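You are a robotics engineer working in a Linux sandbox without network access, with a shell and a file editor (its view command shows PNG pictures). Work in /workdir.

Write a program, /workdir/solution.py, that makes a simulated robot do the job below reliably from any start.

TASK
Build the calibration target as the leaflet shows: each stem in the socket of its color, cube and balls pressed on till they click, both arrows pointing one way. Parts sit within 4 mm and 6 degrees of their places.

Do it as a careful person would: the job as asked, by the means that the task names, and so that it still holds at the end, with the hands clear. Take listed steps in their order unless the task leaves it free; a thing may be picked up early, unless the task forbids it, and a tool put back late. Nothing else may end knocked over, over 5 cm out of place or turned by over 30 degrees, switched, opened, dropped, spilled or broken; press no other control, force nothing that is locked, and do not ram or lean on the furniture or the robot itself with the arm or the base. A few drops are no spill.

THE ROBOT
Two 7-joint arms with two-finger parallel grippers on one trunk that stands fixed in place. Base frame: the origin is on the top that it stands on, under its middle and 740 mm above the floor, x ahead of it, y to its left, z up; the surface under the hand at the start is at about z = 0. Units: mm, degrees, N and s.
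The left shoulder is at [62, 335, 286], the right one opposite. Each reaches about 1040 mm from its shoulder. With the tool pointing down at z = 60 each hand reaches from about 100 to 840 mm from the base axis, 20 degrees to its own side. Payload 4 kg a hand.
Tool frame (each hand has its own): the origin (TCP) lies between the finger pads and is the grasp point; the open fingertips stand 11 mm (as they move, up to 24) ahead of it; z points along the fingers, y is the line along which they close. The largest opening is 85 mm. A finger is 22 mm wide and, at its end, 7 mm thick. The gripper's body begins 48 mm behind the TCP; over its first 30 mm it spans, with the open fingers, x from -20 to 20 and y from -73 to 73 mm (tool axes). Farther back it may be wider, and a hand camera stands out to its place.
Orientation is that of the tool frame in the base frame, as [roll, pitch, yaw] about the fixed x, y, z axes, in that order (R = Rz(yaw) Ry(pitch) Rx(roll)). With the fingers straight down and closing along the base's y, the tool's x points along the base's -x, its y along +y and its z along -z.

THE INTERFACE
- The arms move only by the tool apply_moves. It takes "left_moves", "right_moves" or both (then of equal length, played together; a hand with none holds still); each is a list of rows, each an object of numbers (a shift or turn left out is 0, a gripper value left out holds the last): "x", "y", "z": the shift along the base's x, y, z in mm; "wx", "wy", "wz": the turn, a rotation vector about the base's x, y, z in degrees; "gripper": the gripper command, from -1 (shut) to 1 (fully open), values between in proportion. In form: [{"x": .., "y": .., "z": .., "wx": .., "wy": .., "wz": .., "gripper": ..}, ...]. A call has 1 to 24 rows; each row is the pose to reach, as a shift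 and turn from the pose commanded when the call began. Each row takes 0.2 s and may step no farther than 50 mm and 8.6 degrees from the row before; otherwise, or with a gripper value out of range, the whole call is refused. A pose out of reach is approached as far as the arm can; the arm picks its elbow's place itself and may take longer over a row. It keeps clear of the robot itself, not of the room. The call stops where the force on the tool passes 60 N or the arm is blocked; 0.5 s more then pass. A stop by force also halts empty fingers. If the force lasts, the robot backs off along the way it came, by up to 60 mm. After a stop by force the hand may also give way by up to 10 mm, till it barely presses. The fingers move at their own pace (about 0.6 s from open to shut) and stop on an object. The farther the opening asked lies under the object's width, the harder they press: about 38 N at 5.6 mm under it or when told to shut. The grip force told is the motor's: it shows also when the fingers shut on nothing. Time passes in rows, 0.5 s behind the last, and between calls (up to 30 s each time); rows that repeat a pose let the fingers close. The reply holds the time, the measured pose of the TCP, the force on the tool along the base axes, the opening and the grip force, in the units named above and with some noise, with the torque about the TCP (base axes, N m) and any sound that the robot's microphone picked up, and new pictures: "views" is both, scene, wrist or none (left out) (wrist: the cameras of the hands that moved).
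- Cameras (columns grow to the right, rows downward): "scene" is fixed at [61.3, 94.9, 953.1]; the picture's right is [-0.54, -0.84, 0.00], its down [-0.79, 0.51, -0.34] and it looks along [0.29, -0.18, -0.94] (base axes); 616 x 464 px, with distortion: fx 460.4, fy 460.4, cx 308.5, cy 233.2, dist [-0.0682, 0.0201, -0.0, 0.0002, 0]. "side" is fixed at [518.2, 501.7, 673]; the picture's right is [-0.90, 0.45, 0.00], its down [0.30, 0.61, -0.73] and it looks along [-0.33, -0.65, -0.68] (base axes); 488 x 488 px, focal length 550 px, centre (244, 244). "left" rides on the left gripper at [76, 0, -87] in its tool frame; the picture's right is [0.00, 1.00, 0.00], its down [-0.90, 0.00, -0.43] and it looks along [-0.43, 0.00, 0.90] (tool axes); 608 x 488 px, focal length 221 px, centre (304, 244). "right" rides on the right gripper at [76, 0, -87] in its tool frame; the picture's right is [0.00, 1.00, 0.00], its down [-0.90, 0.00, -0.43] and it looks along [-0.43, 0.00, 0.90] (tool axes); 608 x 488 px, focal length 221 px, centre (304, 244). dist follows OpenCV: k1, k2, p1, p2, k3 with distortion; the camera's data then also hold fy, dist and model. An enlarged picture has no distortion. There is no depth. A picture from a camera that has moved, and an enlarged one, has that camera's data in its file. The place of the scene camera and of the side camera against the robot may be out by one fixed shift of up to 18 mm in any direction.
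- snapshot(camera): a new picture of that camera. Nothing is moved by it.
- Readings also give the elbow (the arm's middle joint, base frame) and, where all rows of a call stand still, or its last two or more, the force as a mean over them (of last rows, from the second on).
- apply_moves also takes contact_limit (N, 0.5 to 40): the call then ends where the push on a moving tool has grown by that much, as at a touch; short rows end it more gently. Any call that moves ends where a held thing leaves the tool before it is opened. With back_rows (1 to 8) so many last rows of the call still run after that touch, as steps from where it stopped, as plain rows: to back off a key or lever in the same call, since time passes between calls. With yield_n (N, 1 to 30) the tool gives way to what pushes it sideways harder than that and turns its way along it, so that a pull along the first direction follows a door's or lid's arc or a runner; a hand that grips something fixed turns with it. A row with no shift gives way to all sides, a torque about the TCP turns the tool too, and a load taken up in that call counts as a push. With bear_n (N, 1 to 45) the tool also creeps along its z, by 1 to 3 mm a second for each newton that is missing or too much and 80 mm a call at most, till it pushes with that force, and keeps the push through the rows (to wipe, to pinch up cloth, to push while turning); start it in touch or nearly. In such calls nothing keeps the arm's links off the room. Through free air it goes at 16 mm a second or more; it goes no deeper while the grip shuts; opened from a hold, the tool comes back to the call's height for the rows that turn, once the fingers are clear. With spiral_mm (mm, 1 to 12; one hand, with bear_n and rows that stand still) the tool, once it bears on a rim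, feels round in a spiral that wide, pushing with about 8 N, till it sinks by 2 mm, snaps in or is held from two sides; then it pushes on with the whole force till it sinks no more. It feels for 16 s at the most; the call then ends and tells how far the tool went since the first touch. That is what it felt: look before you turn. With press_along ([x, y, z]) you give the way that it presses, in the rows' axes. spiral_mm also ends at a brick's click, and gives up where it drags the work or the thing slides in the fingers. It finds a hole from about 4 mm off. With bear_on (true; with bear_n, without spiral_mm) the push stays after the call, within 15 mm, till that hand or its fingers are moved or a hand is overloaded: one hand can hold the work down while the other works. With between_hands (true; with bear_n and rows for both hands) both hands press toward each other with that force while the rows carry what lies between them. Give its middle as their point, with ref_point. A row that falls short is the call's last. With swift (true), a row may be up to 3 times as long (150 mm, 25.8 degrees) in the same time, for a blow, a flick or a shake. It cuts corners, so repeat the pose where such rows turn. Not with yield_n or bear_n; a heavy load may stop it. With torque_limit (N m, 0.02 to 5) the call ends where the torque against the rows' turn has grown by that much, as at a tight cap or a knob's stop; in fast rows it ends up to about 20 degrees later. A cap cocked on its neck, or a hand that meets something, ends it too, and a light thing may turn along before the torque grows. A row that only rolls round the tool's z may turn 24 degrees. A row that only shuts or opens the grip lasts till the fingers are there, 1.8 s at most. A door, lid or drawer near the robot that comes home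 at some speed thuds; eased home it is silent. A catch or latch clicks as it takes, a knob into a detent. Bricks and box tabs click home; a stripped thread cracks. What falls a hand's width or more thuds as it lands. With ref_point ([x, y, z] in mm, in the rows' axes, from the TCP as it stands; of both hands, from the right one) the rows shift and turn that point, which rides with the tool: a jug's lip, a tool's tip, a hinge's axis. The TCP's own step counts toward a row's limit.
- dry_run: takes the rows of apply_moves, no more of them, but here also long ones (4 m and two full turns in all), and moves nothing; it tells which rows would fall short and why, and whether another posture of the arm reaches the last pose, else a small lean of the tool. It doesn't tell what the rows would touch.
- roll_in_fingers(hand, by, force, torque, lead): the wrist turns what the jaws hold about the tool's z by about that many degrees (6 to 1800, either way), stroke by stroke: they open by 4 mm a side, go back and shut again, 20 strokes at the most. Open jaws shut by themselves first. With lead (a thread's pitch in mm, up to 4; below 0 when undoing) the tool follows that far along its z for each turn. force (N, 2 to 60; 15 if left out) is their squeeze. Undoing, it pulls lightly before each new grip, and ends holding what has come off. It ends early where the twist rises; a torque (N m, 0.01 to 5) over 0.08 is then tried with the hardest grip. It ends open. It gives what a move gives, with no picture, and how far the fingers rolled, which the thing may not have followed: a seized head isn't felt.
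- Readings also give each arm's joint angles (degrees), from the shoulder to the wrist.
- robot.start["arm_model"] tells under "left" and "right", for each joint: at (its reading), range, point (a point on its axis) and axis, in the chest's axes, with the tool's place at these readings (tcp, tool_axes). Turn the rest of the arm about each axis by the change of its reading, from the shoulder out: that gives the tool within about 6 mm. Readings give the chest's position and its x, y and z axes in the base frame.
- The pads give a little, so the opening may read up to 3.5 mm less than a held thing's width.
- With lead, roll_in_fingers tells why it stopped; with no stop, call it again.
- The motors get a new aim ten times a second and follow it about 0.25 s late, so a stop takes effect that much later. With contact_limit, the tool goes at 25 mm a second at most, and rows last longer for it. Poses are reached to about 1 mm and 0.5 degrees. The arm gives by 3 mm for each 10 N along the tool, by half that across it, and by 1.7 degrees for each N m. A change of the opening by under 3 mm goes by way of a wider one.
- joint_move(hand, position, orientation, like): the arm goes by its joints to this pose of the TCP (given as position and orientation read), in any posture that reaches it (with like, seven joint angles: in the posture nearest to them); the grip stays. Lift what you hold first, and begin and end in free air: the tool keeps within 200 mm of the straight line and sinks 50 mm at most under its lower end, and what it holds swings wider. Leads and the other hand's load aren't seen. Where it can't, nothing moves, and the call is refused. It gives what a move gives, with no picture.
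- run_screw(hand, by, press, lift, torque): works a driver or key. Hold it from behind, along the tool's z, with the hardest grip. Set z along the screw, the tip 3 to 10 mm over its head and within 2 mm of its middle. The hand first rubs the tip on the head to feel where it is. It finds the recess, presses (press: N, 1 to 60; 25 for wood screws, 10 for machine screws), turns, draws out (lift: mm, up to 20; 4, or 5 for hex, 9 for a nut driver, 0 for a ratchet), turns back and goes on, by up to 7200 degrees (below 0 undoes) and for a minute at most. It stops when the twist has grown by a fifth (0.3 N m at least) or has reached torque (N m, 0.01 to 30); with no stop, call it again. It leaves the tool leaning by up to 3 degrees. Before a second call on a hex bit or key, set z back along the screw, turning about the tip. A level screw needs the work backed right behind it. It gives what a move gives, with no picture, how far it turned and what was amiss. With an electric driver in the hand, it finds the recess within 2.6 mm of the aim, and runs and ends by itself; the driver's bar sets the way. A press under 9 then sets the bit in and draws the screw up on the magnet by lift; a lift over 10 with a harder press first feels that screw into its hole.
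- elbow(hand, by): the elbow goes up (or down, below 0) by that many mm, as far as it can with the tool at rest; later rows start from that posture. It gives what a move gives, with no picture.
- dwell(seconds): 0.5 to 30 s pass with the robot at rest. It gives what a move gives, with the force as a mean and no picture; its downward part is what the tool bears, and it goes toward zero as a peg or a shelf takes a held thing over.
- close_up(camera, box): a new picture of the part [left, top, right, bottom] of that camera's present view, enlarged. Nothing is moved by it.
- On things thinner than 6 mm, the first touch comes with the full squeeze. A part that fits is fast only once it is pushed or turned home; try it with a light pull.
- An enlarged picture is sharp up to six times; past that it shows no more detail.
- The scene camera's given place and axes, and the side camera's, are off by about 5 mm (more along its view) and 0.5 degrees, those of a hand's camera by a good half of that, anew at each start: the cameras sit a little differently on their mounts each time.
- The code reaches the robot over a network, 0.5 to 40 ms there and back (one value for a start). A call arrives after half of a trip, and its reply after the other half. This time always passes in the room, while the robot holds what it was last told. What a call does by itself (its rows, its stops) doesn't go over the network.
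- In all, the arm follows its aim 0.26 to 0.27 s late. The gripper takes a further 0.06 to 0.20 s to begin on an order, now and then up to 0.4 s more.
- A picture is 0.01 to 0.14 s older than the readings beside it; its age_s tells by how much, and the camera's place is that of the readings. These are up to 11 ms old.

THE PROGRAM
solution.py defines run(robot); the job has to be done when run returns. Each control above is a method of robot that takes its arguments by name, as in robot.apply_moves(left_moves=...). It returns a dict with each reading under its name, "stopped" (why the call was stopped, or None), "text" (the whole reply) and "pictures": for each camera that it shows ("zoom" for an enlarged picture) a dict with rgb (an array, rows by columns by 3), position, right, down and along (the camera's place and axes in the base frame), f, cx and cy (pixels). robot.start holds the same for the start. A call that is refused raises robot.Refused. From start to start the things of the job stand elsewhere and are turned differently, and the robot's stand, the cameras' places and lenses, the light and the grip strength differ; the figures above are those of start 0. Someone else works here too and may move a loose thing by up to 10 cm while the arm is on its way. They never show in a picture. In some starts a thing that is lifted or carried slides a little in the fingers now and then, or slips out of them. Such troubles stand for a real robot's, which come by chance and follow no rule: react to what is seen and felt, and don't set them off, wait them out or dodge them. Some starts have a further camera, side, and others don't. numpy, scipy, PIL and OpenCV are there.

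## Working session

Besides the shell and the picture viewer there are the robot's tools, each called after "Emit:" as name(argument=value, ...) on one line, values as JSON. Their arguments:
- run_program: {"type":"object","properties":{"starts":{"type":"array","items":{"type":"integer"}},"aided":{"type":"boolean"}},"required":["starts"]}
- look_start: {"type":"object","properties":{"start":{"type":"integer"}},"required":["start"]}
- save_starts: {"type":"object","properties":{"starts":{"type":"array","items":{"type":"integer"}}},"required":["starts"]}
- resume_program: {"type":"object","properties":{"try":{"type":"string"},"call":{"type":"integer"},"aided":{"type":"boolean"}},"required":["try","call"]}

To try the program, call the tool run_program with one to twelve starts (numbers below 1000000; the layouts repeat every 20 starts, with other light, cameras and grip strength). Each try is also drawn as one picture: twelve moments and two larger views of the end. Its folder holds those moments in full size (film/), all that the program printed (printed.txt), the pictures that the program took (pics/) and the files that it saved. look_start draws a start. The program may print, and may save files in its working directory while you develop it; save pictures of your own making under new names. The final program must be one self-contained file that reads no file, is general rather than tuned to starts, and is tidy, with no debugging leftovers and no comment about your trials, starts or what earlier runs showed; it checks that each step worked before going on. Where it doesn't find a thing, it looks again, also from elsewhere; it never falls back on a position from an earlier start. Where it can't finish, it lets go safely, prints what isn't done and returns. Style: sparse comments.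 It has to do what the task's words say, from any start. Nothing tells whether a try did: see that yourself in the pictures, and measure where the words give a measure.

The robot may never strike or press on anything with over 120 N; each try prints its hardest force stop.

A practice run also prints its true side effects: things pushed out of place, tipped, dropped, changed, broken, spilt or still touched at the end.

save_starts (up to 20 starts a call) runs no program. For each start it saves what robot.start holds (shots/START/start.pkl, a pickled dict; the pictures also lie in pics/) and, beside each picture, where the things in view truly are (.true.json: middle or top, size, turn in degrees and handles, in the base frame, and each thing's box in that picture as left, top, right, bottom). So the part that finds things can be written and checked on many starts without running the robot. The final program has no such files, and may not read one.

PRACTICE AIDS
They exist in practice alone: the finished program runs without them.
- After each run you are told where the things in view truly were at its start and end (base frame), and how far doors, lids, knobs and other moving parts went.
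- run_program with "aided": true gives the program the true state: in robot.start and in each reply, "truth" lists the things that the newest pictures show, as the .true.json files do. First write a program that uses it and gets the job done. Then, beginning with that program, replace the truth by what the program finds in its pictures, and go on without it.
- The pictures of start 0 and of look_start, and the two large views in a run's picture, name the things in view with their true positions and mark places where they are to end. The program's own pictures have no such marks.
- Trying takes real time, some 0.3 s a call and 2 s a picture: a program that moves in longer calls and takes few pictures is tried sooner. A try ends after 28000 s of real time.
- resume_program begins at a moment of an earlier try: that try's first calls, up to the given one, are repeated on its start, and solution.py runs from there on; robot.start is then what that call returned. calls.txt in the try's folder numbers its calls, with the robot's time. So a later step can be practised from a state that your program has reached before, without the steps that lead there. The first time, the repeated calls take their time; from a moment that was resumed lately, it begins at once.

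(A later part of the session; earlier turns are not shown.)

Emit:
run_program(starts=[86,87,88,89,90,91,92,93,94,95,96,97], aided=true)

```text
start 86: the program ran to its end; ended at 1007 s after 870 calls; force stops 0; side effects: none; picture: runs/045_start86/film.png
truly, at the start (base frame, mm): target base middle [281.0, -50.0, 23.0], turned 91.0 degrees; green stem middle [238.0, 260.0, 58.0], turned -112.0 degrees; red stem middle [219.0, 213.0, 38.0], turned -112.0 degrees; blue stem middle [200.0, 167.0, 68.0], turned -112.0 degrees; yellow stem middle [181.0, 121.0, 48.0], turned -112.0 degrees; marker ball middle [139.0, -58.0, 16.0], turned 69.0 degrees; marker ball middle [68.0, -180.0, 16.0], turned -163.0 degrees; marker ball middle [319.0, -294.0, 16.0], turned 82.0 degrees; marker ball middle [486.0, -284.0, 16.0], turned 127.0 degrees; code cube middle [390.0, -222.0, 20.0], turned -164.0 degrees; leaflet middle [560.0, 66.0, 133.0], turned -92.0 degrees; notebook middle [555.0, -420.0, 7.0], turned -96.0 degrees; stem holder middle [209.0, 190.0, 11.0], turned -112.0 degrees; pen pot middle [555.0, 400.0, 49.0], turned -90.0 degrees
truly, at the end (base frame, mm): target base middle [281.0, -50.0, 23.0], turned 91.0 degrees; green stem middle [229.0, -5.0, 68.0], turned -115.0 degrees; red stem middle [322.0, -105.0, 48.0], turned 115.0 degrees; blue stem middle [234.0, -100.0, 78.0], turned -112.0 degrees; yellow stem middle [314.0, 11.0, 58.0], turned -118.0 degrees; marker ball middle [234.0, -100.0, 148.0], turned 81.0 degrees; marker ball middle [322.0, -105.0, 88.0], turned -148.0 degrees; marker ball middle [314.0, 11.0, 108.0], turned 77.0 degrees; marker ball middle [229.0, -5.0, 128.0], turned 127.0 degrees; code cube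 middle [281.0, -50.0, 54.0], turned 91.0 degrees; pen pot middle [555.0, 400.0, 49.0], turned -90.0 degrees; notebook middle [555.0, -420.0, 7.0], turned -96.0 degrees
The target is built.

start 87: the program ran to its end; ended at 603 s after 519 calls; force stops 0; side effects: none; picture: runs/045_start87/film.png
truly, at the start (base frame, mm): target base middle [358.0, 10.0, 23.0], turned -167.0 degrees; green stem middle [263.0, 334.0, 58.0], turned -100.0 degrees; red stem middle [255.0, 285.0, 38.0], turned -100.0 degrees; blue stem middle [247.0, 236.0, 68.0], turned -100.0 degrees; yellow stem middle [238.0, 186.0, 48.0], turned -100.0 degrees; marker ball middle [266.0, -133.0, 16.0], turned -12.0 degrees; marker ball middle [216.0, -248.0, 16.0], turned 106.0 degrees; marker ball middle [385.0, -135.0, 16.0], turned 123.0 degrees; marker ball middle [326.0, -251.0, 16.0], turned -100.0 degrees; code cube middle [448.0, -229.0, 20.0], turned -58.0 degrees; leaflet middle [612.0, -13.0, 133.0], turned -88.0 degrees; stem holder middle [251.0, 260.0, 11.0], turned -100.0 degrees; pen pot middle [605.0, 400.0, 49.0], turned -90.0 degrees; notebook middle [605.0, -420.0, 7.0], turned -96.0 degrees
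truly, at the end (base frame, mm): target base middle [358.0, 10.0, 23.0], turned -167.0 degrees; green stem middle [325.0, -51.0, 68.0], turned -102.0 degrees; red stem middle [403.0, 62.0, 48.0], turned -102.0 degrees; blue stem middle [418.0, -25.0, 78.0], turned -101.0 degrees; yellow stem middle [292.0, 29.0, 58.0], turned 90.0 degrees; marker ball middle [292.0, 29.0, 108.0], turned -15.0 degrees; marker ball middle [403.0, 62.0, 88.0], turned 105.0 degrees; marker ball middle [325.0, -51.0, 128.0], turned 122.0 degrees; marker ball middle [418.0, -25.0, 148.0], turned -30.0 degrees; code cube middle [358.0, 10.0, 54.0], turned -167.0 degrees; pen pot middle [605.0, 400.0, 49.0], turned -90.0 degrees; notebook middle [605.0, -420.0, 7.0], turned -96.0 degrees; stem holder middle [251.0, 260.0, 11.0], turned -100.0 degrees
The target is built.

start 88: the program ran to its end; ended at 1964 s after 1474 calls; force stops 0; side effects: none; picture: runs/045_start88/film.png
truly, at the start (base frame, mm): target base middle [181.0, 57.0, 23.0], turned 162.0 degrees; green stem middle [268.0, 395.0, 58.0], turned -104.0 degrees; red stem middle [256.0, 346.0, 38.0], turned -104.0 degrees; blue stem middle [243.0, 298.0, 68.0], turned -104.0 degrees; yellow stem middle [231.0, 249.0, 48.0], turned -104.0 degrees; marker ball middle [424.0, -203.0, 16.0], turned -155.0 degrees; marker ball middle [221.0, -130.0, 16.0], turned -173.0 degrees; marker ball middle [172.0, -248.0, 16.0], turned 9.0 degrees; marker ball middle [323.0, -153.0, 16.0], turned -119.0 degrees; code cube middle [46.0, -187.0, 20.0], turned 58.0 degrees; leaflet middle [473.0, 62.0, 133.0], turned -89.0 degrees; pen pot middle [505.0, 450.0, 49.0], turned -90.0 degrees; notebook middle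 [505.0, -370.0, 7.0], turned -96.0 degrees; stem holder middle [249.0, 322.0, 11.0], turned -104.0 degrees
truly, at the end (base frame, mm): target base middle [181.0, 57.0, 23.0], turned 162.0 degrees; green stem middle [121.0, 22.0, 68.0], turned -13.0 degrees; red stem middle [246.0, 78.0, 48.0], turned -79.0 degrees; blue stem middle [214.0, -4.0, 78.0], turned -107.0 degrees; yellow stem middle [134.0, 108.0, 58.0], turned -107.0 degrees; marker ball middle [54.0, 0.0, 11.0], turned -112.0 degrees; marker ball middle [121.0, 22.0, 128.0], turned 77.0 degrees; marker ball middle [246.0, 78.0, 88.0], turned 16.0 degrees; marker ball middle [134.0, 108.0, 108.0], turned -106.0 degrees; code cube middle [181.0, 57.0, 54.0], turned 162.0 degrees; pen pot middle [505.0, 450.0, 49.0], turned -90.0 degrees; notebook middle [505.0, -370.0, 7.0], turned -96.0 degrees; stem holder middle [249.0, 322.0, 11.0], turned -104.0 degrees; leaflet middle [470.0, 65.0, 133.0], turned -87.0 degrees
Not done: ball on the blue stem

start 89: the program ran to its end; ended at 596 s after 537 calls; force stops 0; side effects: none; picture: runs/045_start89/film.png
truly, at the start (base frame, mm): target base middle [328.0, -32.0, 23.0], turned -113.0 degrees; green stem middle [359.0, 339.0, 58.0], turned -90.0 degrees; red stem middle [359.0, 289.0, 38.0], turned -90.0 degrees; blue stem middle [359.0, 239.0, 68.0], turned -90.0 degrees; yellow stem middle [359.0, 189.0, 48.0], turned -90.0 degrees; marker ball middle [144.0, -230.0, 16.0], turned -162.0 degrees; marker ball middle [392.0, -209.0, 16.0], turned -95.0 degrees; marker ball middle [298.0, -272.0, 16.0], turned 108.0 degrees; marker ball middle [108.0, -145.0, 16.0], turned -74.0 degrees; code cube middle [278.0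, -206.0, 20.0], turned -1.0 degrees; leaflet middle [567.0, 14.0, 133.0], turned -92.0 degrees; stem holder middle [359.0, 264.0, 11.0], turned -90.0 degrees; pen pot middle [555.0, 400.0, 49.0], turned -90.0 degrees; notebook middle [555.0, -420.0, 7.0], turned -96.0 degrees
truly, at the end (base frame, mm): target base middle [328.0, -32.0, 23.0], turned -113.0 degrees; green stem middle [358.0, -94.0, 68.0], turned -83.0 degrees; red stem middle [313.0, 35.0, 48.0], turned -114.0 degrees; blue stem middle [392.0, -5.0, 78.0], turned -84.0 degrees; yellow stem middle [273.0, -74.0, 58.0], turned -80.0 degrees; marker ball middle [392.0, -5.0, 148.0], turned -149.0 degrees; marker ball middle [313.0, 35.0, 88.0], turned -87.0 degrees; marker ball middle [273.0, -74.0, 108.0], turned 144.0 degrees; marker ball middle [358.0, -94.0, 128.0], turned -68.0 degrees; code cube middle [328.0, -32.0, 54.0], turned -113.0 degrees; pen pot middle [555.0, 400.0, 49.0], turned -90.0 degrees; stem holder middle [359.0, 264.0, 11.0], turned -90.0 degrees; notebook middle [555.0, -420.0, 7.0], turned -96.0 degrees
The target is built.

start 90: the program ran to its end; ended at 662 s after 558 calls; force stops 0; side effects: none; picture: runs/045_start90/film.png
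truly, at the start (base frame, mm): target base middle [209.0, -95.0, 23.0], turned 69.0 degrees; green stem middle [400.0, 239.0, 58.0], turned -68.0 degrees; red stem middle [419.0, 193.0, 38.0], turned -68.0 degrees; blue stem middle [437.0, 146.0, 68.0], turned -68.0 degrees; yellow stem middle [456.0, 100.0, 48.0], turned -68.0 degrees; marker ball middle [366.0, -91.0, 16.0], turned -76.0 degrees; marker ball middle [295.0, -293.0, 16.0], turned -180.0 degrees; marker ball middle [410.0, -205.0, 16.0], turned 155.0 degrees; marker ball middle [462.0, -445.0, 16.0], turned -3.0 degrees; code cube middle [361.0, -335.0, 20.0], turned -54.0 degrees; leaflet middle [622.0, -97.0, 133.0], turned -91.0 degrees; stem holder middle [428.0, 170.0, 11.0], turned -68.0 degrees; pen pot middle [605.0, 300.0, 49.0], turned -90.0 degrees; notebook middle [605.0, -520.0, 7.0], turned -96.0 degrees
truly, at the end (base frame, mm): target base middle [209.0, -95.0, 23.0], turned 69.0 degrees; green stem middle [176.0, -33.0, 68.0], turned 101.0 degrees; red stem middle [226.0, -161.0, 48.0], turned -74.0 degrees; blue stem middle [146.0, -125.0, 78.0], turned -74.0 degrees; yellow stem middle [261.0, -51.0, 58.0], turned -79.0 degrees; marker ball middle [226.0, -161.0, 88.0], turned -84.0 degrees; marker ball middle [176.0, -33.0, 128.0], turned 169.0 degrees; marker ball middle [261.0, -51.0, 108.0], turned 150.0 degrees; marker ball middle [146.0, -125.0, 148.0], turned 130.0 degrees; code cube middle [209.0, -95.0, 54.0], turned 69.0 degrees; pen pot middle [605.0, 300.0, 49.0], turned -90.0 degrees; stem holder middle [428.0, 169.0, 11.0], turned -68.0 degrees; notebook middle [605.0, -520.0, 7.0], turned -96.0 degrees
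The target is built.

start 91: the program ran to its end; ended at 1920 s after 1505 calls; force stops 0; side effects: none; picture: runs/045_start91/film.png
truly, at the start (base frame, mm): target base middle [348.0, 57.0, 23.0], turned -89.0 degrees; green stem middle [316.0, 395.0, 58.0], turned -96.0 degrees; red stem middle [311.0, 346.0, 38.0], turned -96.0 degrees; blue stem middle [305.0, 296.0, 68.0], turned -96.0 degrees; yellow stem middle [300.0, 246.0, 48.0], turned -96.0 degrees; marker ball middle [295.0, -98.0, 16.0], turned -151.0 degrees; marker ball middle [184.0, -186.0, 16.0], turned 110.0 degrees; marker ball middle [408.0, -106.0, 16.0], turned -9.0 degrees; marker ball middle [256.0, -327.0, 16.0], turned -47.0 degrees; code cube middle [84.0, -118.0, 20.0], turned -36.0 degrees; leaflet middle [552.0, 88.0, 133.0], turned -91.0 degrees; pen pot middle [555.0, 450.0, 49.0], turned -90.0 degrees; stem holder middle [308.0, 321.0, 11.0], turned -96.0 degrees; notebook middle [555.0, -370.0, 7.0], turned -96.0 degrees
truly, at the end (base frame, mm): target base middle [348.0, 57.0, 23.0], turned -89.0 degrees; green stem middle [401.0, 12.0, 68.0], turned -91.0 degrees; red stem middle [308.0, 113.0, 48.0], turned 144.0 degrees; blue stem middle [396.0, 108.0, 78.0], turned 175.0 degrees; yellow stem middle [315.0, -3.0, 58.0], turned 171.0 degrees; marker ball middle [315.0, -3.0, 108.0], turned -151.0 degrees; marker ball middle [308.0, 113.0, 88.0], turned 111.0 degrees; marker ball middle [315.0, 46.0, 25.0], turned -109.0 degrees; marker ball middle [401.0, 12.0, 128.0], turned 156.0 degrees; code cube middle [348.0, 57.0, 54.0], turned -90.0 degrees; pen pot middle [555.0, 450.0, 49.0], turned -90.0 degrees; stem holder middle [308.0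, 321.0, 11.0], turned -96.0 degrees; notebook middle [555.0, -370.0, 7.0], turned -96.0 degrees; leaflet middle [552.0, 88.0, 133.0], turned -91.0 degrees
Not done: ball on the blue stem

start 92: the program ran to its end; ended at 669 s after 553 calls; force stops 0; side effects: none; picture: runs/045_start92/film.png
truly, at the start (base frame, mm): target base middle [341.0, -48.0, 23.0], turned -89.0 degrees; green stem middle [321.0, 295.0, 58.0], turned -77.0 degrees; red stem middle [332.0, 247.0, 38.0], turned -77.0 degrees; blue stem middle [343.0, 198.0, 68.0], turned -77.0 degrees; yellow stem middle [355.0, 149.0, 48.0], turned -77.0 degrees; marker ball middle [265.0, -297.0, 16.0], turned -176.0 degrees; marker ball middle [323.0, -376.0, 16.0], turned -49.0 degrees; marker ball middle [456.0, -254.0, 16.0], turned -91.0 degrees; marker ball middle [184.0, -267.0, 16.0], turned -151.0 degrees; code cube middle [421.0, -182.0, 20.0], turned -77.0 degrees; stem holder middle [338.0, 222.0, 11.0], turned -77.0 degrees; leaflet middle [619.0, -50.0, 133.0], turned -90.0 degrees; notebook middle [605.0, -470.0, 7.0], turned -96.0 degrees
truly, at the end (base frame, mm): target base middle [413.0, -54.0, 23.0], turned -90.0 degrees; green stem middle [466.0, -100.0, 68.0], turned -161.0 degrees; red stem middle [373.0, 2.0, 48.0], turned -64.0 degrees; blue stem middle [461.0, -4.0, 78.0], turned -142.0 degrees; yellow stem middle [379.0, -114.0, 58.0], turned -71.0 degrees; marker ball middle [379.0, -114.0, 108.0], turned -177.0 degrees; marker ball middle [466.0, -100.0, 128.0], turned 41.0 degrees; marker ball middle [461.0, -4.0, 148.0], turned 76.0 degrees; marker ball middle [373.0, 2.0, 88.0], turned 15.0 degrees; code cube middle [413.0,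 -54.0, 54.0], turned -90.0 degrees; pen pot middle [605.0, 350.0, 49.0], turned -90.0 degrees; stem holder middle [338.0, 223.0, 11.0], turned -77.0 degrees; notebook middle [605.0, -470.0, 7.0], turned -96.0 degrees
The target is built.

start 93: the program ran to its end; ended at 678 s after 571 calls; force stops 0; side effects: none; picture: runs/045_start93/film.png
truly, at the start (base frame, mm): target base middle [227.0, -79.0, 23.0], turned -100.0 degrees; green stem middle [232.0, 229.0, 58.0], turned -101.0 degrees; red stem middle [222.0, 180.0, 38.0], turned -101.0 degrees; blue stem middle [212.0, 131.0, 68.0], turned -101.0 degrees; yellow stem middle [203.0, 82.0, 48.0], turned -101.0 degrees; marker ball middle [206.0, -248.0, 16.0], turned -59.0 degrees; marker ball middle [352.0, -501.0, 16.0], turned -31.0 degrees; marker ball middle [360.0, -389.0, 16.0], turned -11.0 degrees; marker ball middle [311.0, -267.0, 16.0], turned 29.0 degrees; code cube middle [175.0, -372.0, 20.0], turned 47.0 degrees; notebook middle [505.0, -520.0, 7.0], turned -96.0 degrees; leaflet middle [510.0, -118.0, 133.0], turned -90.0 degrees; pen pot middle [505.0, 300.0, 49.0], turned -90.0 degrees; parts bin middle [505.0, -820.0, 63.0], turned -88.0 degrees; stem holder middle [217.0, 156.0, 11.0], turned -101.0 degrees
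truly, at the end (base frame, mm): target base middle [227.0, -79.0, 23.0], turned -100.0 degrees; green stem middle [271.0, -134.0, 68.0], turned -95.0 degrees; red stem middle [196.0, -18.0, 48.0], turned -96.0 degrees; blue stem middle [282.0, -38.0, 78.0], turned -95.0 degrees; yellow stem middle [183.0, -133.0, 58.0], turned -95.0 degrees; marker ball middle [183.0, -133.0, 108.0], turned 114.0 degrees; marker ball middle [282.0, -38.0, 148.0], turned 134.0 degrees; marker ball middle [271.0, -134.0, 128.0], turned -5.0 degrees; marker ball middle [196.0, -18.0, 88.0], turned 50.0 degrees; code cube middle [227.0, -79.0, 54.0], turned -100.0 degrees; pen pot middle [505.0, 300.0, 49.0], turned -90.0 degrees; leaflet middle [510.0, -118.0, 133.0], turned -90.0 degrees; notebook middle [505.0, -520.0, 7.0], turned -96.0 degrees
The target is built.

start 94: the program ran to its end; ended at 1088 s after 879 calls; force stops 0; side effects: none; picture: runs/045_start94/film.png
truly, at the start (base frame, mm): target base middle [370.0, -146.0, 23.0], turned -90.0 degrees; green stem middle [301.0, 241.0, 58.0], turned -101.0 degrees; red stem middle [291.0, 192.0, 38.0], turned -101.0 degrees; blue stem middle [282.0, 143.0, 68.0], turned -101.0 degrees; yellow stem middle [272.0, 94.0, 48.0], turned -101.0 degrees; marker ball middle [190.0, -154.0, 16.0], turned -113.0 degrees; marker ball middle [401.0, -341.0, 16.0], turned 26.0 degrees; marker ball middle [389.0, 63.0, 16.0], turned 104.0 degrees; marker ball middle [232.0, -279.0, 16.0], turned -109.0 degrees; code cube middle [377.0, -282.0, 20.0], turned -71.0 degrees; leaflet middle [580.0, -47.0, 133.0], turned -89.0 degrees; notebook middle [605.0, -520.0, 7.0], turned -96.0 degrees; pen pot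 middle [605.0, 300.0, 49.0], turned -90.0 degrees; parts bin middle [605.0, -820.0, 63.0], turned -88.0 degrees; stem holder middle [286.0, 168.0, 11.0], turned -101.0 degrees
truly, at the end (base frame, mm): target base middle [370.0, -146.0, 23.0], turned -90.0 degrees; green stem middle [423.0, -192.0, 68.0], turned -176.0 degrees; red stem middle [330.0, -91.0, 48.0], turned 163.0 degrees; blue stem middle [418.0, -96.0, 78.0], turned -3.0 degrees; yellow stem middle [336.0, -206.0, 58.0], turned -114.0 degrees; marker ball middle [330.0, -91.0, 88.0], turned -122.0 degrees; marker ball middle [418.0, -96.0, 148.0], turned 177.0 degrees; marker ball middle [423.0, -192.0, 128.0], turned 20.0 degrees; marker ball middle [336.0, -206.0, 108.0], turned -155.0 degrees; code cube middle [370.0, -146.0, 54.0], turned -90.0 degrees; pen pot middle [605.0, 300.0, 49.0], turned -90.0 degrees; notebook middle [605.0, -520.0, 7.0], turned -96.0 degrees; stem holder middle [287.0, 168.0, 11.0], turned -101.0 degrees
The target is built.

start 95: the program ran to its end; ended at 1158 s after 867 calls; force stops 0; side effects: none; picture: runs/045_start95/film.png
truly, at the start (base frame, mm): target base middle [329.0, 75.0, 23.0], turned 87.0 degrees; green stem middle [377.0, 435.0, 58.0], turned -130.0 degrees; red stem middle [345.0, 397.0, 38.0], turned -130.0 degrees; blue stem middle [313.0, 358.0, 68.0], turned -130.0 degrees; yellow stem middle [281.0, 320.0, 48.0], turned -130.0 degrees; marker ball middle [403.0, -112.0, 16.0], turned -24.0 degrees; marker ball middle [276.0, -161.0, 16.0], turned -44.0 degrees; marker ball middle [185.0, 173.0, 16.0], turned 53.0 degrees; marker ball middle [269.0, -70.0, 16.0], turned -22.0 degrees; code cube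 middle [143.0, 38.0, 20.0], turned 115.0 degrees; leaflet middle [556.0, 44.0, 133.0], turned -87.0 degrees; pen pot middle [555.0, 500.0, 49.0], turned -90.0 degrees; stem holder middle [329.0, 377.0, 11.0], turned -130.0 degrees; notebook middle [555.0, -320.0, 7.0], turned -96.0 degrees
truly, at the end (base frame, mm): target base middle [328.0, 74.0, 23.0], turned 88.0 degrees; green stem middle [377.0, 435.0, 58.0], turned -130.0 degrees; red stem middle [345.0, 397.0, 38.0], turned -130.0 degrees; blue stem middle [300.0, 63.0, 20.0], turned -7.0 degrees; yellow stem middle [281.0, 320.0, 48.0], turned -130.0 degrees; marker ball middle [403.0, -112.0, 16.0], turned -24.0 degrees; marker ball middle [276.0, -161.0, 16.0], turned -44.0 degrees; marker ball middle [185.0, 173.0, 16.0], turned 53.0 degrees; marker ball middle [269.0, -70.0, 16.0], turned -22.0 degrees; code cube middle [328.0, 74.0, 55.0], turned 88.0 degrees; stem holder middle [329.0, 377.0, 11.0], turned -130.0 degrees; pen pot middle [555.0, 500.0, 49.0], turned -90.0 degrees; notebook middle [555.0, -320.0, 7.0], turned -96.0 degrees; parts bin middle [555.0, -620.0, 63.0], turned -88.0 degrees
Not done: blue stem, green stem, yellow stem, red stem, ball on the red stem, ball on the yellow stem, ball on the green stem, ball on the blue stem

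start 96: the program ran to its end; ended at 976 s after 800 calls; force stops 0; side effects: none; picture: runs/045_start96/film.png
truly, at the start (base frame, mm): target base middle [249.0, -58.0, 23.0], turned -25.0 degrees; green stem middle [328.0, 277.0, 58.0], turned -111.0 degrees; red stem middle [310.0, 230.0, 38.0], turned -111.0 degrees; blue stem middle [292.0, 184.0, 68.0], turned -111.0 degrees; yellow stem middle [274.0, 137.0, 48.0], turned -111.0 degrees; marker ball middle [339.0, -277.0, 16.0], turned 69.0 degrees; marker ball middle [134.0, -228.0, 16.0], turned 7.0 degrees; marker ball middle [299.0, -385.0, 16.0], turned -6.0 degrees; marker ball middle [306.0, -476.0, 16.0], turned 89.0 degrees; code cube middle [451.0, -341.0, 20.0], turned -167.0 degrees; leaflet middle [512.0, -5.0, 133.0], turned -89.0 degrees; stem holder middle [301.0, 207.0, 11.0], turned -111.0 degrees; notebook middle [555.0, -470.0, 7.0], turned -96.0 degrees; pen pot middle [555.0, 350.0, 49.0], turned -90.0 degrees
truly, at the end (base frame, mm): target base middle [249.0, -58.0, 23.0], turned -25.0 degrees; green stem middle [312.0, -30.0, 68.0], turned -98.0 degrees; red stem middle [181.0, -71.0, 48.0], turned 47.0 degrees; blue stem middle [223.0, 6.0, 78.0], turned -170.0 degrees; yellow stem middle [289.0, -114.0, 58.0], turned -105.0 degrees; marker ball middle [181.0, -71.0, 88.0], turned 118.0 degrees; marker ball middle [223.0, 6.0, 148.0], turned 12.0 degrees; marker ball middle [289.0, -114.0, 108.0], turned 0.0 degrees; marker ball middle [312.0, -30.0, 128.0], turned 94.0 degrees; code cube middle [249.0, -58.0, 54.0], turned -25.0 degrees; pen pot middle [555.0, 350.0, 49.0], turned -90.0 degrees; notebook middle [555.0, -470.0, 7.0], turned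 -96.0 degrees; stem holder middle [300.0, 207.0, 11.0], turned -111.0 degrees
The target is built.

start 97: the program ran to its end; ended at 1837 s after 1463 calls; force stops 0; side effects: none; picture: runs/045_start97/film.png
truly, at the start (base frame, mm): target base middle [200.0, -128.0, 23.0], turned -68.0 degrees; green stem middle [277.0, 196.0, 58.0], turned -103.0 degrees; red stem middle [266.0, 147.0, 38.0], turned -103.0 degrees; blue stem middle [255.0, 99.0, 68.0], turned -103.0 degrees; yellow stem middle [244.0, 50.0, 48.0], turned -103.0 degrees; marker ball middle [350.0, -35.0, 16.0], turned -3.0 degrees; marker ball middle [459.0, -213.0, 16.0], turned -123.0 degrees; marker ball middle [449.0, -70.0, 16.0], turned 132.0 degrees; marker ball middle [453.0, -315.0, 16.0], turned 27.0 degrees; code cube middle [421.0, -417.0, 20.0], turned 164.0 degrees; leaflet middle [602.0, 27.0, 133.0], turned -90.0 degrees; stem holder middle [261.0, 123.0, 11.0], turned -103.0 degrees
truly, at the end (base frame, mm): target base middle [200.0, -128.0, 23.0], turned -68.0 degrees; green stem middle [265.0, -151.0, 68.0], turned -93.0 degrees; red stem middle [142.0, -91.0, 48.0], turned -81.0 degrees; blue stem middle [225.0, -64.0, 78.0], turned 5.0 degrees; yellow stem middle [191.0, -197.0, 58.0], turned -96.0 degrees; marker ball middle [193.0, -96.0, 25.0], turned -53.0 degrees; marker ball middle [191.0, -197.0, 108.0], turned -11.0 degrees; marker ball middle [142.0, -91.0, 88.0], turned 140.0 degrees; marker ball middle [265.0, -151.0, 128.0], turned -101.0 degrees; code cube middle [200.0, -128.0, 54.0], turned -68.0 degrees; pen pot middle [605.0, 350.0, 49.0], turned -90.0 degrees; notebook middle [605.0, -470.0, 7.0], turned -96.0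 degrees
Not done: ball on the blue stem
```

```bash
cd /workdir; cat dev/sumry.sh; for s in 91 95 97; do echo == $s; grep -n "DROP\|: " runs/045_start$s/log.txt | grep -v "in place" | cut -c1-170 | tail -45; done
```

```text
#!/bin/bash
# sumry.sh RUN : the unusual lines of each log
for d in /workdir/runs/$1*; do echo "== $d"; grep -vE '^  \[[0-9]+\] (swing|survey|base|calib|plan|inspect|fetched|held|align|seated True|press True)|in place$|(snap., |\[).TOUCH.\]$' $d/log.txt | cut -c1-190; grep -E 'held moved' $d/log.txt | python3 -c "
import sys,re
for l in sys.stdin:
    v=[abs(float(x)) for x in re.findall(r'-?\d+\.\d*',l.split('sup')[0])]
    t=[abs(float(x)) for x in re.findall(r'-?\d+\.\d*',l.split('TRUE')[1])]
    if max(v)>0.9 or max(t+[0])>1.4: print(l.strip()[:170])"; done
== 91
127:  [596] left (307.7 113.3 100.7 y-29.3 l0.4) F [-0.3  0.2  0.5] w 23.4 ['heard: snap', 'TOUCH']
136:  [614] left (253.8 -325.1 152.6 y-60.1 l12.1) F [-0.3  1.   0.3] w 0.1 ['stopped in row 5 (left hand): the held thing left the tool; the commanded pose is now the me
137:[614] ball on the yellow stem: the left arm was stopped: stopped in row 5 (left hand): the held thing left the tool; the commanded pose is now the measured one
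138:  [618] left (254.3 -325.3 337.5 y-60.2 l12.1) F [ 1.1 -0.3  0.2] w 0.1 ['left hand out of reach, approached as far as the arm can: row 6 (row 6: the arm would meet t
150:  [666] right (315.4 -3.1 120.3 y-14.6 l0.2) F [-0.8 -1.   0.8] w 23.3 ['heard: snap', 'TOUCH']
160:  [699] left (402.6 -48.6 309.2 y-142.0 l12.3) F [ 0.1 -0.6 -0.8] w 0.3 ['heard: thud']
161:  [699] DROP ball on the green stem (402.6 -48.6 309.2 y-142.0 l12.3) 0.3
162:[699] ball on the green stem: (dropped on purpose)
166:[726] ball on the green stem: it is not seen standing where it was expected
169:  [785] left (342.3 -323.4 201.4 y160.9 l42.4) F [ 1.1 -0.2  0.4] w 0.0 ['heard: thud', 'stopped in row 14 (left hand): the held thing left the tool; the commanded po
170:[785] ball on the green stem: the left arm was stopped: stopped in row 14 (left hand): the held thing left the tool; the commanded pose is now the measured one
174:[821] ball on the green stem: it is not seen standing where it was expected
187:  [915] left (401.3 11.6 139.6 y-149.2 l0.4) F [-0.5  0.   0.8] w 23.7 ['heard: snap', 'TOUCH']
192:[925] ball on the blue stem: it is not seen standing where it was expected
193:[939] ball on the blue stem: it is not where it was expected
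198:[974] ball on the blue stem: it is not seen standing where it was expected
199:[997] ball on the blue stem: it is not where it was expected
202:[1045] ball on the blue stem: it is not where it was expected
205:[1090] ball on the blue stem: it is not where it was expected
209:[1143] ball on the blue stem: it is not where it was expected
213:[1171] ball on the blue stem: it is not seen standing where it was expected
214:[1191] ball on the blue stem: it is not where it was expected
218:[1216] ball on the blue stem: it is not seen standing where it was expected
219:[1230] ball on the blue stem: it is not where it was expected
223:[1275] ball on the blue stem: it is not where it was expected
226:[1320] ball on the blue stem: it is not where it was expected
229:[1366] ball on the blue stem: it is not where it was expected
233:[1419] ball on the blue stem: it is not where it was expected
237:[1448] ball on the blue stem: it is not seen standing where it was expected
238:[1468] ball on the blue stem: it is not where it was expected
242:[1495] ball on the blue stem: it is not seen standing where it was expected
243:[1519] ball on the blue stem: it is not where it was expected
247:[1551] ball on the blue stem: it is not seen standing where it was expected
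248:[1574] ball on the blue stem: it is not where it was expected
252:[1624] ball on the blue stem: it is not where it was expected
256:[1653] ball on the blue stem: it is not seen standing where it was expected
257:[1679] ball on the blue stem: it is not where it was expected
260:[1728] ball on the blue stem: it is not where it was expected
261:  [1734] right (177.2 344.3 157.0 y22.5 l10.0) F [-0.5  0.4 -0.1] w 41.7 ['right hand out of reach, approached as far as the arm can: row 2 (row 2: joint 4 at its end
265:[1770] ball on the blue stem: it is not where it was expected
269:[1802] ball on the blue stem: it is not seen standing where it was expected
270:[1826] ball on the blue stem: it is not where it was expected
273:[1864] ball on the blue stem: it is not where it was expected
276:[1906] ball on the blue stem: it is not where it was expected
277:[1920] Not done: ball on the blue stem
== 95
20:  [93] left (328.9 74.6 66.5 y-92.6 l0.0) F [-0.7  0.9  0.7] w 40.0 ['heard: snap', 'TOUCH']
29:  [114] left (289.5 132.4 218.1 y-61.9 l0.6) F [-0.1 -0.6 -1.3] w 0.0 ['heard: thud']
30:  [114] DROP blue stem (289.5 132.4 218.1 y-61.9 l0.6) 0.0
31:[114] blue stem: (dropped on purpose)
35:[138] blue stem: it is not seen standing where it was expected
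39:  [186] left (279.0 51.5 64.8 y-127.3 l33.0) F [-0.5  0.6 -2. ] w 11.6 ['heard: pop']
41:[192] blue stem: the left hand has met something
46:  [213] left (283.3 45.3 117.9 y-108.0 l43.0) F [ 0.2 -0.3 -0.2] w 21.8 ['heard: thud']
51:[227] blue stem: the blue stem is not seen home on its seat
52:[240] blue stem: it is not where it was expected
55:[288] blue stem: it is not where it was expected
60:[320] blue stem: it is not seen standing where it was expected
61:[343] blue stem: it is not where it was expected
65:[378] blue stem: it is not seen standing where it was expected
70:[416] blue stem: the left arm was stopped: stopped in row 6 (left hand): the force on the tool changed by as much as was asked; the commanded pose now lies on the row'
71:[431] blue stem: it is not where it was expected
74:[474] blue stem: it is not where it was expected
78:[524] blue stem: it is not where it was expected
81:[563] blue stem: it is not where it was expected
87:[624] blue stem: the right arm was stopped: stopped in row 12 (right hand): the force on the tool changed by as much as was asked; the commanded pose now lies on the r
88:[644] blue stem: it is not where it was expected
93:[677] blue stem: it is not seen standing where it was expected
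94:[702] blue stem: it is not where it was expected
98:[736] blue stem: it is not seen standing where it was expected
103:[775] blue stem: the left arm was stopped: stopped in row 13 (left hand): the force on the tool changed by as much as was asked; the commanded pose now lies on the ro
104:[795] blue stem: it is not where it was expected
107:[831] blue stem: it is not where it was expected
110:[875] blue stem: it is not where it was expected
116:[933] blue stem: the left arm was stopped: stopped in row 5 (left hand): the force on the tool changed by as much as was asked; the commanded pose now lies on the row
117:[948] blue stem: it is not where it was expected
122:[1021] blue stem: the right hand has met something
123:[1046] blue stem: it is not where it was expected
128:[1078] blue stem: it is not seen standing where it was expected
129:[1102] blue stem: it is not where it was expected
132:[1144] blue stem: it is not where it was expected
134:[1158] Not done: blue stem, green stem, yellow stem, red stem, ball on the red stem, ball on the yellow stem, ball on the green stem, ball on the blue stem
== 97
59:  [338] DROP green stem (276.5 195.8 104.2 y-90.0 l0.2) 11.6
60:[338] green stem: (dropped on purpose)
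97:  [447] left (159.5 -80.9 189.2 y-69.1 l0.3) F [ 0.6 -0.3 -0.3] w 0.4 ['heard: thud']
98:  [447] DROP ball on the red stem (159.5 -80.9 189.2 y-69.1 l0.3) 0.4
99:[447] ball on the red stem: (dropped on purpose)
110:  [514] left (139.4 -92.3 100.0 y-142.8 l0.4) F [ 0.7 -0.9  0.1] w 23.7 ['heard: snap', 'TOUCH']
123:  [559] right (191.9 -196.1 120.5 y36.7 l12.2) F [-1.   1.   0.8] w 24.0 ['heard: snap', 'TOUCH']
132:  [584] right (435.5 -300.5 217.7 y30.3 l0.3) F [-0.5  0.4 -0.1] w 0.0 ['heard: thud']
133:  [584] DROP ball on the green stem (435.5 -300.5 217.7 y30.3 l0.3) 0.0
134:[584] ball on the green stem: (dropped on purpose)
138:[609] ball on the green stem: it is not seen standing where it was expected
150:  [685] right (265.6 -151.1 139.5 y67.5 l0.4) F [ 0.4 -0.9  1.2] w 24.0 ['heard: snap', 'TOUCH']
156:[719] ball on the blue stem: it is not where it was expected
162:  [797] right (176.0 -52.8 192.0 y105.0 l32.9) F [ 0.3 -0.5 -0.2] w 0.1 ['heard: thud']
163:  [797] DROP ball on the blue stem (176.0 -52.8 192.0 y105.0 l32.9) 0.1
164:[797] ball on the blue stem: (dropped on purpose)
168:[820] ball on the blue stem: it is not seen standing where it was expected
169:[836] ball on the blue stem: it is not where it was expected
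172:[873] ball on the blue stem: it is not where it was expected
175:[912] ball on the blue stem: it is not where it was expected
178:[956] ball on the blue stem: it is not where it was expected
181:[998] ball on the blue stem: it is not where it was expected
184:[1042] ball on the blue stem: it is not where it was expected
189:[1079] ball on the blue stem: it is not seen standing where it was expected
190:[1101] ball on the blue stem: it is not where it was expected
194:[1132] ball on the blue stem: it is not seen standing where it was expected
195:[1161] ball on the blue stem: it is not where it was expected
198:[1200] ball on the blue stem: it is not where it was expected
202:[1238] ball on the blue stem: it is not seen standing where it was expected
203:[1264] ball on the blue stem: it is not where it was expected
206:[1306] ball on the blue stem: it is not where it was expected
211:[1348] ball on the blue stem: it is not seen standing where it was expected
212:[1371] ball on the blue stem: it is not where it was expected
215:[1411] ball on the blue stem: it is not where it was expected
219:[1459] ball on the blue stem: it is not where it was expected
222:[1497] ball on the blue stem: it is not where it was expected
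225:[1541] ball on the blue stem: it is not where it was expected
228:[1584] ball on the blue stem: it is not where it was expected
231:[1630] ball on the blue stem: it is not where it was expected
235:[1664] ball on the blue stem: it is not seen standing where it was expected
236:[1689] ball on the blue stem: it is not where it was expected
240:[1735] ball on the blue stem: it is not where it was expected
244:[1780] ball on the blue stem: it is not where it was expected
247:[1824] ball on the blue stem: it is not where it was expected
248:[1837] Not done: ball on the blue stem
```

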